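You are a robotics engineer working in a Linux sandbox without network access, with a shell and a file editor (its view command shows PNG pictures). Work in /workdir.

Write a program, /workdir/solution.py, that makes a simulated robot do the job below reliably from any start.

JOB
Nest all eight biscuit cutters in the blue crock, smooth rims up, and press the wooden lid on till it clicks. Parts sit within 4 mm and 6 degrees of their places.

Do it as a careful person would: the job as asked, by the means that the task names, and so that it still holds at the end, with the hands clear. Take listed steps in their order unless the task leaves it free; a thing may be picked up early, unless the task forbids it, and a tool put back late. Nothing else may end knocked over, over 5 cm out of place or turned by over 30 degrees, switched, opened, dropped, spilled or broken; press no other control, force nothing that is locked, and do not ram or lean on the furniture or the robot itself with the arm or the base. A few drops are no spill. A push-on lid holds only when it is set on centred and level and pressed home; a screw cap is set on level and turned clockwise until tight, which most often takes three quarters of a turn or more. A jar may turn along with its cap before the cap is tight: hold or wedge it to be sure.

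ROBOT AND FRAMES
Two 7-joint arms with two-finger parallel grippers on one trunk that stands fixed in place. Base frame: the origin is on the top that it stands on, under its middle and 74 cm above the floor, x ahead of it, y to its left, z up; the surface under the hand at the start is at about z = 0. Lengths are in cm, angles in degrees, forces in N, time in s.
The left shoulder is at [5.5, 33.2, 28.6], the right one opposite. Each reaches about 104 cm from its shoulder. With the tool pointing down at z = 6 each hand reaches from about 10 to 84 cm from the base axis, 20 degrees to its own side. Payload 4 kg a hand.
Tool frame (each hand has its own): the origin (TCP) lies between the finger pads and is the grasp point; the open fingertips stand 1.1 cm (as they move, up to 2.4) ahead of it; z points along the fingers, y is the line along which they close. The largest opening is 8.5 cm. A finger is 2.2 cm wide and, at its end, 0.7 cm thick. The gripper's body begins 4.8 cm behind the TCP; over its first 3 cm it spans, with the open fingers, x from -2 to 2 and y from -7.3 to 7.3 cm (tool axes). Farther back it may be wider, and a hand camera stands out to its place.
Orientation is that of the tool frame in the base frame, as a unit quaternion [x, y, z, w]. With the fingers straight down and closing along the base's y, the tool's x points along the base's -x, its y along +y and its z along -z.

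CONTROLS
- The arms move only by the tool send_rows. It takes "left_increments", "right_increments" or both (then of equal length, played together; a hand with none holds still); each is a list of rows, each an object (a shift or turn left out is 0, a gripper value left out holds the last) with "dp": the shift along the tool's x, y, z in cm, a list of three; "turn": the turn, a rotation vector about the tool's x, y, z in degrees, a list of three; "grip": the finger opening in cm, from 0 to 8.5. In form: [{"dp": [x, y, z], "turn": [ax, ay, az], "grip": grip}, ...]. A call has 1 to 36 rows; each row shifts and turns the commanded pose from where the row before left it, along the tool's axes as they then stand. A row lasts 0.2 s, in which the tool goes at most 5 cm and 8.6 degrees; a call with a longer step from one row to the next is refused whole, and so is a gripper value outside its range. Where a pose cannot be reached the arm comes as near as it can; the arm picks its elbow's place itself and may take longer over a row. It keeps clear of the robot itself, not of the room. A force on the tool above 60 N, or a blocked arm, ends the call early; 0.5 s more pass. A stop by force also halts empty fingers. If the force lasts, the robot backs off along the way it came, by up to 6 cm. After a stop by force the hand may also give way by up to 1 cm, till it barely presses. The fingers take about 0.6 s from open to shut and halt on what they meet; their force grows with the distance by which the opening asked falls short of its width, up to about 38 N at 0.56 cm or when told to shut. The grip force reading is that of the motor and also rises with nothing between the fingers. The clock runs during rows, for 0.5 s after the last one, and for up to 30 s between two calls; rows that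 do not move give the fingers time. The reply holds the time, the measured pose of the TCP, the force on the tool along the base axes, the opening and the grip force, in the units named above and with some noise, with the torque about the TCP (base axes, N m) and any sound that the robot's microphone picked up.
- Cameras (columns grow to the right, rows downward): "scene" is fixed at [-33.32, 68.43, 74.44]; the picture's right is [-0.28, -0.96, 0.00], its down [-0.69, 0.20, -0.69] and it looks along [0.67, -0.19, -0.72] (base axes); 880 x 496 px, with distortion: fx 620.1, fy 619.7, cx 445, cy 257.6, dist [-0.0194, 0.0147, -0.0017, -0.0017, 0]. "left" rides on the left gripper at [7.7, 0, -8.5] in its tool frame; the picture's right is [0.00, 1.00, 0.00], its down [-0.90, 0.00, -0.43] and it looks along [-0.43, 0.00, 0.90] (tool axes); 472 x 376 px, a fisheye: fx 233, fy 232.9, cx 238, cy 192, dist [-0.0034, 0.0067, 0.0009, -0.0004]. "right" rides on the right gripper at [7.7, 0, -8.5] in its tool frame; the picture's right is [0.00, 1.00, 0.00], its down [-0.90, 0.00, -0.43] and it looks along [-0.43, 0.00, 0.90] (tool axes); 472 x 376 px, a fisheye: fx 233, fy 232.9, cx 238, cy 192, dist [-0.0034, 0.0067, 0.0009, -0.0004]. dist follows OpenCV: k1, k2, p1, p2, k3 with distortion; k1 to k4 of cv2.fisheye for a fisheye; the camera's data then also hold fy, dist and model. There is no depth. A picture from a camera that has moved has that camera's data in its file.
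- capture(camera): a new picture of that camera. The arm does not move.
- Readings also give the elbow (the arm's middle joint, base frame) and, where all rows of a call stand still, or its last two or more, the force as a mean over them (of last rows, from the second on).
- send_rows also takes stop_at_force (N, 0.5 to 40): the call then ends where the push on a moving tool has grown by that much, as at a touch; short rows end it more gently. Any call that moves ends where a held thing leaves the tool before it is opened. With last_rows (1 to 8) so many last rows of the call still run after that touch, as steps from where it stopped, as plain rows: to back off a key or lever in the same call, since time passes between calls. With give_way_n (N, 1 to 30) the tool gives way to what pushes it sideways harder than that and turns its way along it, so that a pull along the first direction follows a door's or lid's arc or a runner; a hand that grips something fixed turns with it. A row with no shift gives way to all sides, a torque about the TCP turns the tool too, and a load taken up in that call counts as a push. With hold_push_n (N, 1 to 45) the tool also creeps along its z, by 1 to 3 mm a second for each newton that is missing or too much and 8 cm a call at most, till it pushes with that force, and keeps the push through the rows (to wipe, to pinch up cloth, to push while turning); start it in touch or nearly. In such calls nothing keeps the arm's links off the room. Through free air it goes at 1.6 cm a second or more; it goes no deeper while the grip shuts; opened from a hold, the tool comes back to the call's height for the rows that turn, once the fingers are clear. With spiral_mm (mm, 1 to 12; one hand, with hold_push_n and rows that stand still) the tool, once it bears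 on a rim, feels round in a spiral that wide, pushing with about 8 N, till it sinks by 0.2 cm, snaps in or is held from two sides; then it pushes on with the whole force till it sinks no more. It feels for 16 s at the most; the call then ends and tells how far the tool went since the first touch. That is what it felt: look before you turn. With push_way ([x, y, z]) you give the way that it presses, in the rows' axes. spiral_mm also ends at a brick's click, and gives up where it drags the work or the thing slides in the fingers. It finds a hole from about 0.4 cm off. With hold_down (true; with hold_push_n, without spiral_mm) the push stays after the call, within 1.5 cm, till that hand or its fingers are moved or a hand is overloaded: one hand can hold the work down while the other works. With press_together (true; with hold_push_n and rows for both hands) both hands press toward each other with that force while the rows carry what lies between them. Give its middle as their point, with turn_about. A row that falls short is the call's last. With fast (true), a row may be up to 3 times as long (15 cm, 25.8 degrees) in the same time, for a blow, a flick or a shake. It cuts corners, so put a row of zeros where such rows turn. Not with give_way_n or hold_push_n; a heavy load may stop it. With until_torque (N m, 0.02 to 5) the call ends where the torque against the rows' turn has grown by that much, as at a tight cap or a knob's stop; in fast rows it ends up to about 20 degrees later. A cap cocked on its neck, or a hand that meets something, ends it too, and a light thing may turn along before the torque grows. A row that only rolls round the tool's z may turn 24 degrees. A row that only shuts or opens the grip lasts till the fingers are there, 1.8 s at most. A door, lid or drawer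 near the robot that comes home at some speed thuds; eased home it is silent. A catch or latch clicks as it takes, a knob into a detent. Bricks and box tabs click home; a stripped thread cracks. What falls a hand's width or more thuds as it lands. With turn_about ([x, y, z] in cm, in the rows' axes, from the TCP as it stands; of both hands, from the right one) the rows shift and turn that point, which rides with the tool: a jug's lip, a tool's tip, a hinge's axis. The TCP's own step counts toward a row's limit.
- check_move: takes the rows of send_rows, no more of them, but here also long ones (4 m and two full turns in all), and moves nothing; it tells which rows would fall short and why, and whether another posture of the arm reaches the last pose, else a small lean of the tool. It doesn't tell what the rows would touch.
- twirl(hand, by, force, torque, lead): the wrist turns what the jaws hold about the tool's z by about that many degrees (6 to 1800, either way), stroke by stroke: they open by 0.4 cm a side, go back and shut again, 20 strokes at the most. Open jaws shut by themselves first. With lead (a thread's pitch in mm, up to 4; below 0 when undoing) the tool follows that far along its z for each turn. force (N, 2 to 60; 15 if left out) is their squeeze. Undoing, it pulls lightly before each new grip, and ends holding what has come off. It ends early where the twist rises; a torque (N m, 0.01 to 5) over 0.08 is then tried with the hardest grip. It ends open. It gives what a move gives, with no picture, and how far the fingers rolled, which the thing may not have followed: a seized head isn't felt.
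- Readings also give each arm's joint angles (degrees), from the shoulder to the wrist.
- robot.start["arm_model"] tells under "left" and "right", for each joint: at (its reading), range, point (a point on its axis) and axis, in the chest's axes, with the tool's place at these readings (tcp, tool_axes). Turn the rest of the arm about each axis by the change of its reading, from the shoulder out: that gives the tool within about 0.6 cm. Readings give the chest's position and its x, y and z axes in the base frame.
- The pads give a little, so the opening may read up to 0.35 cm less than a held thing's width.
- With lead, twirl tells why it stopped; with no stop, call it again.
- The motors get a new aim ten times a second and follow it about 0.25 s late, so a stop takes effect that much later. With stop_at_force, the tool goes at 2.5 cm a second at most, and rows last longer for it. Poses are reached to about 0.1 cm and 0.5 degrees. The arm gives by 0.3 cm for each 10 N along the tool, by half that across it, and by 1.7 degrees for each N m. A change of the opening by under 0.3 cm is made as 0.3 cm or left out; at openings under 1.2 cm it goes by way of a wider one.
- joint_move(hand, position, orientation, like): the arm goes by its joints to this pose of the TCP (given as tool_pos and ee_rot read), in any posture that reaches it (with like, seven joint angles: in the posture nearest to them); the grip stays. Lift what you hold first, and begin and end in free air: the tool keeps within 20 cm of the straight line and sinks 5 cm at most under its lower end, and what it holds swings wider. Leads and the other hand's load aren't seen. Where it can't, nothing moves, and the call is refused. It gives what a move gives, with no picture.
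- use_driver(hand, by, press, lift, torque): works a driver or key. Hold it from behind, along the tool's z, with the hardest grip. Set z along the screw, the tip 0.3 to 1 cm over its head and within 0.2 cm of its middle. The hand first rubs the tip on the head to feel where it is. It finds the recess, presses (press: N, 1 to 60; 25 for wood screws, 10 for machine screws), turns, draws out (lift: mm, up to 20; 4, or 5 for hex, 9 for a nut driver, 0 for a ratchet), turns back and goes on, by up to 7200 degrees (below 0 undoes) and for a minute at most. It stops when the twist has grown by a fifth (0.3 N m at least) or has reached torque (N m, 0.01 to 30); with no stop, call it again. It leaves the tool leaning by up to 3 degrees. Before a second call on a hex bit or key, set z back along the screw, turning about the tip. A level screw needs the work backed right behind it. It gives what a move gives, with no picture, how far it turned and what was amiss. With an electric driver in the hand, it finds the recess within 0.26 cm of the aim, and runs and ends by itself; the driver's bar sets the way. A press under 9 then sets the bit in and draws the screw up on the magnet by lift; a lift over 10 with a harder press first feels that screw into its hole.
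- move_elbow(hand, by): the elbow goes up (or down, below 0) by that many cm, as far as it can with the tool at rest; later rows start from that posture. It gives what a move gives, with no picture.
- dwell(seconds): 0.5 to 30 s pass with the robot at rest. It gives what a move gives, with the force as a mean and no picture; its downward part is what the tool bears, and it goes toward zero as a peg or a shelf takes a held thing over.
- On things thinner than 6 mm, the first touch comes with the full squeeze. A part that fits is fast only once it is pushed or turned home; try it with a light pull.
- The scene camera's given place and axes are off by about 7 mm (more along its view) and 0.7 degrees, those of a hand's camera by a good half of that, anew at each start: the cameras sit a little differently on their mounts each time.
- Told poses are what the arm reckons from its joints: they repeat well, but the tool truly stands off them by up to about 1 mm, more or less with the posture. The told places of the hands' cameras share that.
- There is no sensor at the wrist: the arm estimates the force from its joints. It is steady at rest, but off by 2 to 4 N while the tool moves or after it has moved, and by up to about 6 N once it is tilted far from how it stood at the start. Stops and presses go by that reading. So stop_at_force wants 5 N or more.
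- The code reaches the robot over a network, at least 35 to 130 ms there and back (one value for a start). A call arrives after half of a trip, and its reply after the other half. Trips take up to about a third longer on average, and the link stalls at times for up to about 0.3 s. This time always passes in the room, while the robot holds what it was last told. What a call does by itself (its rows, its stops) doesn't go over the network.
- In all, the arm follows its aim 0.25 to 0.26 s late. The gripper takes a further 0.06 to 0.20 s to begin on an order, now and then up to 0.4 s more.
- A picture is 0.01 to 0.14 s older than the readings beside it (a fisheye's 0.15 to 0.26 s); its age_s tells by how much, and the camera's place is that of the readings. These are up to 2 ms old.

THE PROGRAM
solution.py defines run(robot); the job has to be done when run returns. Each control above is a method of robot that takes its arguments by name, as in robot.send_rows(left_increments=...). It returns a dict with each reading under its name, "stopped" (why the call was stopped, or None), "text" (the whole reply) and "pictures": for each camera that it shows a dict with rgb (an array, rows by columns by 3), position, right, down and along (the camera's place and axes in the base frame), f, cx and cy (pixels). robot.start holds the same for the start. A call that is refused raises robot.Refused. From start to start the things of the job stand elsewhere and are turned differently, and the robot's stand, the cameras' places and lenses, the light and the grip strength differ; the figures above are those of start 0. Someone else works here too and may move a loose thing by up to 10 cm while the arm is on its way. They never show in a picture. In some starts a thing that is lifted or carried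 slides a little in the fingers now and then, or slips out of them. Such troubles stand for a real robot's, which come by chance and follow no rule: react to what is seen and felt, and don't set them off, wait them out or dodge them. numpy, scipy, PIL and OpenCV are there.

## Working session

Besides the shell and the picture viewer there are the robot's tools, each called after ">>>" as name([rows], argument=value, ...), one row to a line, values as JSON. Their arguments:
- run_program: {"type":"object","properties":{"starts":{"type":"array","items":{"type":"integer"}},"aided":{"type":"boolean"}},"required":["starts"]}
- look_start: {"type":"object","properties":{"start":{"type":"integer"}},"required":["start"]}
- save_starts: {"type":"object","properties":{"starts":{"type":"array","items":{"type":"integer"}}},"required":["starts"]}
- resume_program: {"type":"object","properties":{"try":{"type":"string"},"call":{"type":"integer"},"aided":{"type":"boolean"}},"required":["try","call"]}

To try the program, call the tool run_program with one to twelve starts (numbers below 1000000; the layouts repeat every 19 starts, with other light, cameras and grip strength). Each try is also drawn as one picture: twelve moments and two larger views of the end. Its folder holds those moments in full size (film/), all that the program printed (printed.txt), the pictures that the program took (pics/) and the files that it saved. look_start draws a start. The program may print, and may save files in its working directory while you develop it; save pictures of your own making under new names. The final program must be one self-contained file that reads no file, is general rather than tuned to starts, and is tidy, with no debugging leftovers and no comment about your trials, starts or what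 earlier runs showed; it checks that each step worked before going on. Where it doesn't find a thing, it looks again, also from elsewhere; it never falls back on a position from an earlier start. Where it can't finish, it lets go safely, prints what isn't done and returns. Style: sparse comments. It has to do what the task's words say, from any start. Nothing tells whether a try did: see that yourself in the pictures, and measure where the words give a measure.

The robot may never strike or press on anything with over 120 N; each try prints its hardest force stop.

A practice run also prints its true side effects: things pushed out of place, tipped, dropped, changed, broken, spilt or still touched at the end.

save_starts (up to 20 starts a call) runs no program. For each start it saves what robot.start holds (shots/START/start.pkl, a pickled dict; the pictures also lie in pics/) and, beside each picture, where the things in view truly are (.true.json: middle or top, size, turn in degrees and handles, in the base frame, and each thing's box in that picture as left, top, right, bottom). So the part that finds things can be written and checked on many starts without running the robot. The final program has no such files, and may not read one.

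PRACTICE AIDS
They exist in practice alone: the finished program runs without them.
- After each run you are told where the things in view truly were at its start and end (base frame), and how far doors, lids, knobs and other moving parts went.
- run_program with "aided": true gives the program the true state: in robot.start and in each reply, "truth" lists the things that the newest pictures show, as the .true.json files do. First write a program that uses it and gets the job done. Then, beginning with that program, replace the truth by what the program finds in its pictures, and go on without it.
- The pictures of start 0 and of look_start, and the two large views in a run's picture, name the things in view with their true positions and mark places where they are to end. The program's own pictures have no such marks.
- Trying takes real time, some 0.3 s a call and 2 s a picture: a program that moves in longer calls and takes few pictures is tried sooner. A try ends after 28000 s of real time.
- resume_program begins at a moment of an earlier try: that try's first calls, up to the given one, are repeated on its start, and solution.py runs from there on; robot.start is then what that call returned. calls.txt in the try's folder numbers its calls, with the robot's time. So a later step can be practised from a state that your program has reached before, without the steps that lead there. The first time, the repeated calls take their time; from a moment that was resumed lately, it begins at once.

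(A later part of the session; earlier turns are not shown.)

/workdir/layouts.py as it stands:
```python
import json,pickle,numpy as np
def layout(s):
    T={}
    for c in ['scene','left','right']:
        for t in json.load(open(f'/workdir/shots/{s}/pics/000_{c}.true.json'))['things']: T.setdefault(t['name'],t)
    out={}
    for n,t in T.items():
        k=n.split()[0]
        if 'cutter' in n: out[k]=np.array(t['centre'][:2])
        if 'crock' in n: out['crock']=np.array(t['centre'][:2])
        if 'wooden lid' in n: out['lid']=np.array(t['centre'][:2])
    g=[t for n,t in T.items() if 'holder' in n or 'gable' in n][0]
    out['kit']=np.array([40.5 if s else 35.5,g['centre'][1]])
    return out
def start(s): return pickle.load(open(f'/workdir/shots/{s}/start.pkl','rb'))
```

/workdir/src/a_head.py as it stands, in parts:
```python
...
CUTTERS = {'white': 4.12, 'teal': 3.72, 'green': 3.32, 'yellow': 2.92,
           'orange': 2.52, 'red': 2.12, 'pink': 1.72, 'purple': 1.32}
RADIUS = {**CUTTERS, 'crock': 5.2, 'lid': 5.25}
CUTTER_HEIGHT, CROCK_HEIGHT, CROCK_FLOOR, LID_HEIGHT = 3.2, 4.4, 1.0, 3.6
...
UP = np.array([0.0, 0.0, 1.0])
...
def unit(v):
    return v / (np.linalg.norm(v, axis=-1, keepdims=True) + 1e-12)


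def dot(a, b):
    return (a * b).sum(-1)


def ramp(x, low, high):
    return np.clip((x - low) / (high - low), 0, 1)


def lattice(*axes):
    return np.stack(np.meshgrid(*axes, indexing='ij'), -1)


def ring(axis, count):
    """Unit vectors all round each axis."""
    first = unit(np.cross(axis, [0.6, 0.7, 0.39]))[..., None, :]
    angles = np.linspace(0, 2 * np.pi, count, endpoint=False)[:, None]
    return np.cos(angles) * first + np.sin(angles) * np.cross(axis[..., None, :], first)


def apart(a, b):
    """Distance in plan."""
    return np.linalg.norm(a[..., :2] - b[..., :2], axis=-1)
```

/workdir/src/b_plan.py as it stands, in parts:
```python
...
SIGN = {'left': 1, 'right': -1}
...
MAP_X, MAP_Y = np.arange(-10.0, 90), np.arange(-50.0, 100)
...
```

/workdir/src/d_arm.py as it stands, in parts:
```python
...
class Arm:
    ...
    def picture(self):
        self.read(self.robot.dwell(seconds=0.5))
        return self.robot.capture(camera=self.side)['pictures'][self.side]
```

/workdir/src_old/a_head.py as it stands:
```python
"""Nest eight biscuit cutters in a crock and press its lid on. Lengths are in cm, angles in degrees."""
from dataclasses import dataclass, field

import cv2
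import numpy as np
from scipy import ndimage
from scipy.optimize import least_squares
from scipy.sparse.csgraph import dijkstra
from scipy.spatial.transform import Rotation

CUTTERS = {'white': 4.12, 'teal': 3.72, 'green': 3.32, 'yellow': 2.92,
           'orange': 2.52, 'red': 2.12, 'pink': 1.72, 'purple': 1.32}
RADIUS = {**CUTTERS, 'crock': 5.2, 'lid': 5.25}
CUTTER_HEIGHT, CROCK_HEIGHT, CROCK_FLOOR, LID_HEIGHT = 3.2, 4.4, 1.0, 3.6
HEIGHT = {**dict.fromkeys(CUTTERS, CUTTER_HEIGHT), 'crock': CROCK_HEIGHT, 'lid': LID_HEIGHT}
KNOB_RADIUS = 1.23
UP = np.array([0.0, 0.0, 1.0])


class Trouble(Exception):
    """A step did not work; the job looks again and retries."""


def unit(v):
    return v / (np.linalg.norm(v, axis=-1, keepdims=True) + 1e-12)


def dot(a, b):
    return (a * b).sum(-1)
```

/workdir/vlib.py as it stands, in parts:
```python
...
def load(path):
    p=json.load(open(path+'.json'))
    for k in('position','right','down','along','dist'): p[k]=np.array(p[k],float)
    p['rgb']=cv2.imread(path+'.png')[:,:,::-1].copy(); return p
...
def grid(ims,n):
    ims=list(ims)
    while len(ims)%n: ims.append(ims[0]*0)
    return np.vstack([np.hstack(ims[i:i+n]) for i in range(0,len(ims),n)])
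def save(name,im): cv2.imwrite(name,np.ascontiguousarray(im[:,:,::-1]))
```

```bash
cd /workdir && cat > src/c_see.py <<'EOF'

# ---------------------------------------------------------------- seeing
# A thing's anchor is the centre of its plainest circle.

TABLE_RGB = np.array([160.0, 140.0, 112.0], np.float32)
# hue, hue tolerance and least saturation, in a picture balanced on the table's colour
COLOURS = {'teal': (-148, 17, 0.20), 'green': (138, 34, 0.17), 'yellow': (84, 11, 0.33), 'orange': (56, 10, 0.33),
           'red': (31, 15, 0.30), 'pink': (-2, 22, 0.15), 'purple': (-66, 30, 0.14), 'crock': (-120, 15, 0.17),
           'lid': (50, 14, 0.22)}
BEAD = 0.12
ANCHOR_HEIGHT = {**dict.fromkeys(CUTTERS, CUTTER_HEIGHT - 0.08), 'crock': 3.6, 'lid': 1.2}
# the corners of each thing's section, as radius and height over the anchor
PROFILES = {name: np.array([(r, -0.03), (r - 0.05, -ANCHOR_HEIGHT[name])]) for name, r in CUTTERS.items()}
PROFILES['crock'] = np.array([(5.1, -0.1), (5.2, -0.6), (4.75, 0.8)])
PROFILES['lid'] = np.array([(5.25, 0.0), (5.25, -1.2), (5.1, 0.2)])


class View:
    """A picture of a hand's fisheye camera. The mount corrects the camera's told place and axes."""

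    def __init__(self, picture, mount):
        self.lens = picture
        self.told = np.array(picture['position']), np.array([picture[k] for k in ('right', 'down', 'along')]).T
        self.remount(mount)
        raw = picture['rgb'].astype(np.float32)
        top = self.sample(raw, lattice(np.arange(8, 66.0), np.arange(-8, 70.0), [0.0])).reshape(-1, 3) + 1
        top = np.log(top[(top.mean(1) > 50) & (top[:, 0] > 1.3 * top[:, 2])])
        table = np.exp(np.median(top - top[:, 1:2], 0) + np.median(top[:, 1])) if len(top) > 20 else TABLE_RGB
        self.rgb = raw * (TABLE_RGB / table)
        smooth = cv2.GaussianBlur(self.rgb, (0, 0), 0.7)
        red, green, blue = np.log(smooth + 10).transpose(2, 0, 1)
        a, b = (red - green) / 2 ** 0.5, (red + green - 2 * blue) / 6 ** 0.5
        hue, saturation, value = np.degrees(np.arctan2(b - 0.1, a - 0.04)), np.hypot(a - 0.04, b - 0.1), smooth.max(2)
        self.like = {name: ramp(abs((hue - h + 180) % 360 - 180), 1.4 * dh, 0.7 * dh) * ramp(saturation, 0.75 * s, 1.2 * s)
                     for name, (h, dh, s) in COLOURS.items()}
        self.like['white'] = ramp(np.hypot(a - 0.01, b - 0.02), 0.17, 0.1) * ramp(value, 60, 100)
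        self.like['table'] = ramp(np.hypot((a - 0.1) * 2, b - 0.26), 0.17, 0.11) * ramp(value, 35, 50)

    def remount(self, mount):
        self.position, self.axes = mounted(*self.told, mount)

    def project(self, points):
        seen = ((points - self.position) @ self.axes).astype(np.float32)
        across = np.hypot(seen[..., 0], seen[..., 1]) + 1e-6
        angle = np.arctan2(across, seen[..., 2])
        scale = angle * np.polyval(np.float32([*self.lens['dist'][::-1], 1]), np.minimum(angle, 1.4) ** 2) / across
        focal, centre = np.float32([[self.lens['f'], self.lens['fy']], [self.lens['cx'], self.lens['cy']]])
        return seen[..., :2] * scale[..., None] * focal + centre

    @staticmethod
    def read(image, pixels):
        rows = pixels.reshape(len(pixels), -1, 2)
        return cv2.remap(image, rows, None, cv2.INTER_LINEAR).reshape(pixels.shape[:-1] + image.shape[2:])

    def sample(self, image, points):
        return self.read(image, self.project(points))

    def edge(self, points, across, reach):
        """The contrast across the edge at these points, their pixels, and a step outward."""
        pixels = self.project(points)
        step = unit(self.project(points + 0.1 * across) - pixels) * np.float32(reach)
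        contrast = np.linalg.norm(self.read(self.rgb, pixels - step) - self.read(self.rgb, pixels + step), axis=-1)
        return contrast / (contrast + 40), pixels, step

    def support(self, name, anchors, axes, reach=1.2, nested=False):
        """How plainly each edge of the thing shows, all round, for each anchor and axis."""
        outward = ring(axes, 64)
        anchors, axes, found = anchors[:, None], axes[..., None, :], []
        rim = anchors + (RADIUS[name] - BEAD) * outward
        across = unit(np.cross(rim - self.position, np.cross(axes, outward)))
        if name in CUTTERS:
            colour = self.sample(self.like[name], rim)
            found += [colour * self.edge(rim + side * BEAD * across, across, reach)[0] for side in (1, -1)]
        if not nested:
            lean = np.stack([dot(outward, across), dot(axes, across)], -1)
            corner = PROFILES[name][(lean @ PROFILES[name].T).argmax(-1)]
            contrast, pixels, step = self.edge(anchors + corner[..., :1] * outward + corner[..., 1:] * axes, across, reach)
            inside, outside = (self.read(self.like[name], pixels + side * 2.5 * step) for side in (-1, 1))
            found.append(contrast * inside * (1 - outside))
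        return np.stack(found, -1)

    def fit(self, name, anchor, axis=UP, spread=1.0, hinge=None, nested=False):
        """Fits the thing's edges near the anchor; given a hinge, it may also be tilted about that line."""
        ray = unit(anchor - self.position)
        pixel = np.linalg.norm(anchor - self.position) / self.lens['f']
        size = RADIUS[name] / pixel
        moves = np.vstack([ring(ray, 4)[:2], ray * self.lens['f'] / size]) * pixel
        step = max(spread / pixel / 7, 1.0)
        steps = lattice(np.arange(-7, 8), np.arange(-7, 8), [0], [0]).reshape(-1, 4)
        near = lattice(*[[0, -1, 1]] * 3, [0] if hinge is None else [0, -1, 1]).reshape(-1, 4)
        for _ in range(40):
            anchors = anchor + step * steps[:, :3] @ moves
            axes = axis if hinge is None else unit(axis + np.outer(step * steps[:, 3] / size, np.cross(hinge, axis)))
            best = self.support(name, anchors, axes, max(0.8 * step, 1.0), nested).mean((1, 2)).argmax()
            anchor, axis = anchors[best], axis if hinge is None else axes[best]
            if best == 0 or steps is not near:
                step *= 0.5
            steps = near
            if step < 0.06:
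                break
        support = self.support(name, anchor[None], axis, nested=nested)[0]
        return Fit(anchor, axis, float(support.mean()), float((support.max(1) > 0.2).mean()))

    def at_height(self, point, height):
        """The point on the same line of sight at that height."""
        return self.position + (point - self.position) * (height - self.position[2]) / (point[2] - self.position[2])

    def shows(self, point):
        column, row = self.project(point)
        return 10 < column < self.rgb.shape[1] - 10 and 10 < row < self.rgb.shape[0] - 50

    def guesses(self, name, count):
        """The places where the picture has most of a ring or disc of the thing's colour and size."""
        cell = 0.3
        places = lattice(np.arange(-5, 85, cell), np.arange(-35, 95, cell), [ANCHOR_HEIGHT[name]])[:, :, 0]
        from_middle = np.linalg.norm(lattice(*[np.arange(-24, 25) * cell] * 2), axis=-1) - RADIUS[name]
        body = (from_middle < 0) & (from_middle > (-0.6 if name in CUTTERS else -1.2))
        halo = (from_middle > 0.8) & (from_middle < 1.8)
        score = cv2.filter2D(self.sample(self.like[name], places), -1, body / body.sum() - 0.8 * halo / halo.sum())
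        peaks = (score == ndimage.maximum_filter(score, 13)) & (score > 0.15)
        return places[peaks][np.argsort(-score[peaks])[:count]]

    def table_edges(self):
        """How far ahead and to the left the picture shows the table to reach."""
        xs, ys = np.arange(14, 90, 0.25), np.arange(0, 100, 0.25)
        table = ndimage.binary_opening(self.sample(self.like['table'], lattice(xs, ys, [0.0]))[..., 0] > 0.5, np.ones((3, 3)))
        patches = ndimage.label(table)[0]
        table = np.bincount(patches.ravel(), table.ravel())[patches] > 3000
        return (np.percentile((table * xs[:, None]).max(0)[:160], 75), np.percentile((table * ys).max(1)[:200], 75))

    def clutter(self):
        """For each cell of the map, the height over which the table can be seen past it."""
        levels = np.arange(0, 30, 2.0)
        clear = self.sample(cv2.erode(self.like['table'], np.ones((2, 2))), lattice(MAP_X, MAP_Y, levels)) > 0.5
        clear[..., -1] = True
        return levels[clear.argmax(-1)]


@dataclass
class Fit:
    anchor: np.ndarray
    axis: np.ndarray
    score: float
    cover: float


def mounted(position, axes, mount):
    return position + axes @ mount[:3], axes @ Rotation.from_rotvec(mount[3:], degrees=True).as_matrix()
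EOF
cat > t9.py <<'EOF'
import pickle,sys,time
exec(open('src/a_head.py').read()+open('src/b_plan.py').read()+open('src/c_see.py').read())
from layouts import *
from vlib import grid,save
np.set_printoptions(precision=2,suppress=True,linewidth=200)
good={n:[] for n in RADIUS}; bad={n:[] for n in RADIUS}; ims=[]
for s in range(19):
    L=layout(s); st=start(s); E=[]; t0=time.time(); hs=[]
    for cam in SIGN:
        v=View(st['pictures'][cam],np.zeros(6)); E.append(v.table_edges()); hs.append(v.clutter())
        for n in RADIUS:
            for g in v.guesses(n,3):
                f=v.fit(n,g); d=np.linalg.norm(f.anchor-v.position)/np.linalg.norm(v.at_height(f.anchor,ANCHOR_HEIGHT[n])-v.position)
                a=v.at_height(f.anchor,ANCHOR_HEIGHT[n]); ob=np.degrees(np.arctan2(apart(a,v.position),v.position[2]-a[2]))
                (good if apart(a,L[n])<2.5 else bad)[n].append((f.score,f.cover,d,ob,apart(a,L[n]),s))
    print(s,np.array(E).ravel(),'true',L['kit']+[32.5,64.8],'%.1f'%(time.time()-t0))
    ims.append(cv2.applyColorMap((np.minimum(*hs)*9).astype(np.uint8),cv2.COLORMAP_JET))
save('v/a.png',cv2.resize(grid(ims,5),None,fx=2.5,fy=2.5,interpolation=0)[:,:,::-1])
for n in RADIUS:
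    g=np.array(good[n]); print(n,len(g),'score',np.percentile(g[:,0],[0,10,25,50]),'cover',np.percentile(g[:,1],[0,10,25,50]),'d',np.percentile(g[:,2],[0,10,50,90,100]))
    print(np.array(sorted(bad[n])[::-1][:3]))
EOF
python3 t9.py
```

```text
0 [57.75 80.5  64.38 59.25] true [68. 81.] 2.9
1 [73.25 50.25 73.25 49.  ] true [73. 51.] 2.9
2 [74.25 55.5  74.   55.75] true [73. 56.] 2.2
3 [73.   46.   74.75 46.25] true [73. 46.] 2.7
4 [73.   45.75 75.   47.25] true [73. 46.] 2.5
5 [73.5  45.75 73.25 45.25] true [73. 46.] 2.8
6 [75.25 46.   74.5  46.  ] true [73. 46.] 2.0
7 [73.75 46.   74.75 45.  ] true [73. 46.] 2.9
8 [74.5  56.5  73.75 55.56] true [73. 56.] 2.5
9 [75.25 46.25 74.   46.75] true [73. 46.] 2.5
10 [73.75 51.   72.75 50.  ] true [73. 51.] 2.9
11 [75.  46.  73.5 45. ] true [73. 46.] 2.2
12 [72.75 45.5  74.5  45.25] true [73. 46.] 2.4
13 [73.75 66.5  74.   67.25] true [73. 66.] 2.2
14 [73.   46.   74.25 45.75] true [73. 46.] 2.1
15 [74.5  75.75 73.25 73.  ] true [73. 76.] 2.2
16 [72.75 46.   73.5  46.75] true [73. 46.] 3.4
17 [73.25 46.   73.5  44.75] true [73. 46.] 3.7
18 [74.25 76.5  73.06 64.81] true [73. 76.] 2.9
white 33 score [0.38 0.45 0.48 0.54] cover [0.73 0.86 0.97 1.  ] d [0.98 1.   1.04 1.07 1.11]
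[[ 0.44  0.86  1.13 66.82 45.78  9.  ]
 [ 0.43  0.91  1.01 63.82 46.68 16.  ]
 [ 0.43  0.88  0.96 58.79 65.63 12.  ]]
teal 48 score [0.3  0.47 0.58 0.63] cover [0.92 1.   1.   1.  ] d [0.98 1.02 1.04 1.07 1.08]
[[ 0.32  1.    1.14 51.08  4.99 15.  ]
 [ 0.31  0.94  2.   47.78  4.65  2.  ]
 [ 0.24  0.62  1.98 46.2   6.2   1.  ]]
green 50 score [0.46 0.47 0.57 0.63] cover [0.75 0.8  1.   1.  ] d [0.97 1.01 1.04 1.07 1.09]
[[ 0.3   0.88  2.19 44.59  4.06  4.  ]
 [ 0.27  0.69  1.11 40.69  2.67  7.  ]
 [ 0.25  0.86  2.09 39.71  3.97 10.  ]]
yellow 41 score [0.56 0.6  0.63 0.66] cover [1. 1. 1. 1.] d [0.98 1.   1.04 1.08 1.1 ]
[[ 0.42  0.98  1.68 54.24  7.06 15.  ]
 [ 0.33  0.89  2.12 32.77  3.12  3.  ]
 [ 0.32  0.83  2.88 56.93 54.   16.  ]]
orange 44 score [0.4  0.57 0.59 0.61] cover [0.72 1.   1.   1.  ] d [0.99 1.03 1.05 1.09 1.12]
[[ 0.46  1.    1.14 58.32 14.93  9.  ]
 [ 0.44  0.89  0.99 55.31 31.    1.  ]
 [ 0.43  0.89  0.93 55.23 30.91  1.  ]]
red 36 score [0.38 0.6  0.64 0.67] cover [0.94 1.   1.   1.  ] d [1.   1.02 1.06 1.1  1.15]
[[  0.52   1.     1.68  14.46  12.41   6.  ]
 [  0.46   0.94   2.75  47.82 103.68   0.  ]
 [  0.45   1.     1.78  15.34  34.4   15.  ]]
pink 36 score [0.4  0.6  0.62 0.67] cover [0.72 1.   1.   1.  ] d [1.04 1.08 1.12 1.2  1.29]
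[[ 0.68  1.    2.51 12.3  71.82 15.  ]
 [ 0.43  0.98  2.27 55.7  69.66 15.  ]
 [ 0.23  0.73  1.59 44.32 33.56 13.  ]]
purple 36 score [0.33 0.59 0.65 0.68] cover [0.58 1.   1.   1.  ] d [1.03 1.07 1.12 1.2  1.62]
[[ 0.65  1.    2.78 56.13 46.33 18.  ]
 [ 0.61  1.    2.08 52.73 52.52  4.  ]
 [ 0.6   1.    2.31 52.84 53.64  4.  ]]
crock 35 score [0.34 0.47 0.51 0.53] cover [0.62 0.87 0.98 1.  ] d [0.97 1.   1.03 1.06 1.08]
[[ 0.33  0.66  1.21 60.72 52.88 18.  ]
 [ 0.33  0.66  1.21 60.72 52.89 18.  ]
 [ 0.31  0.53  1.07 58.48 45.89  7.  ]]
lid 35 score [0.39 0.45 0.69 0.72] cover [0.53 0.61 0.97 1.  ] d [0.98 1.   1.01 1.05 1.09]
[[ 0.4   0.61  1.27 61.51 42.64 14.  ]
 [ 0.4   0.58  1.29 62.13 36.41  4.  ]
 [ 0.39  0.56  1.14 62.02 33.9  17.  ]]
```

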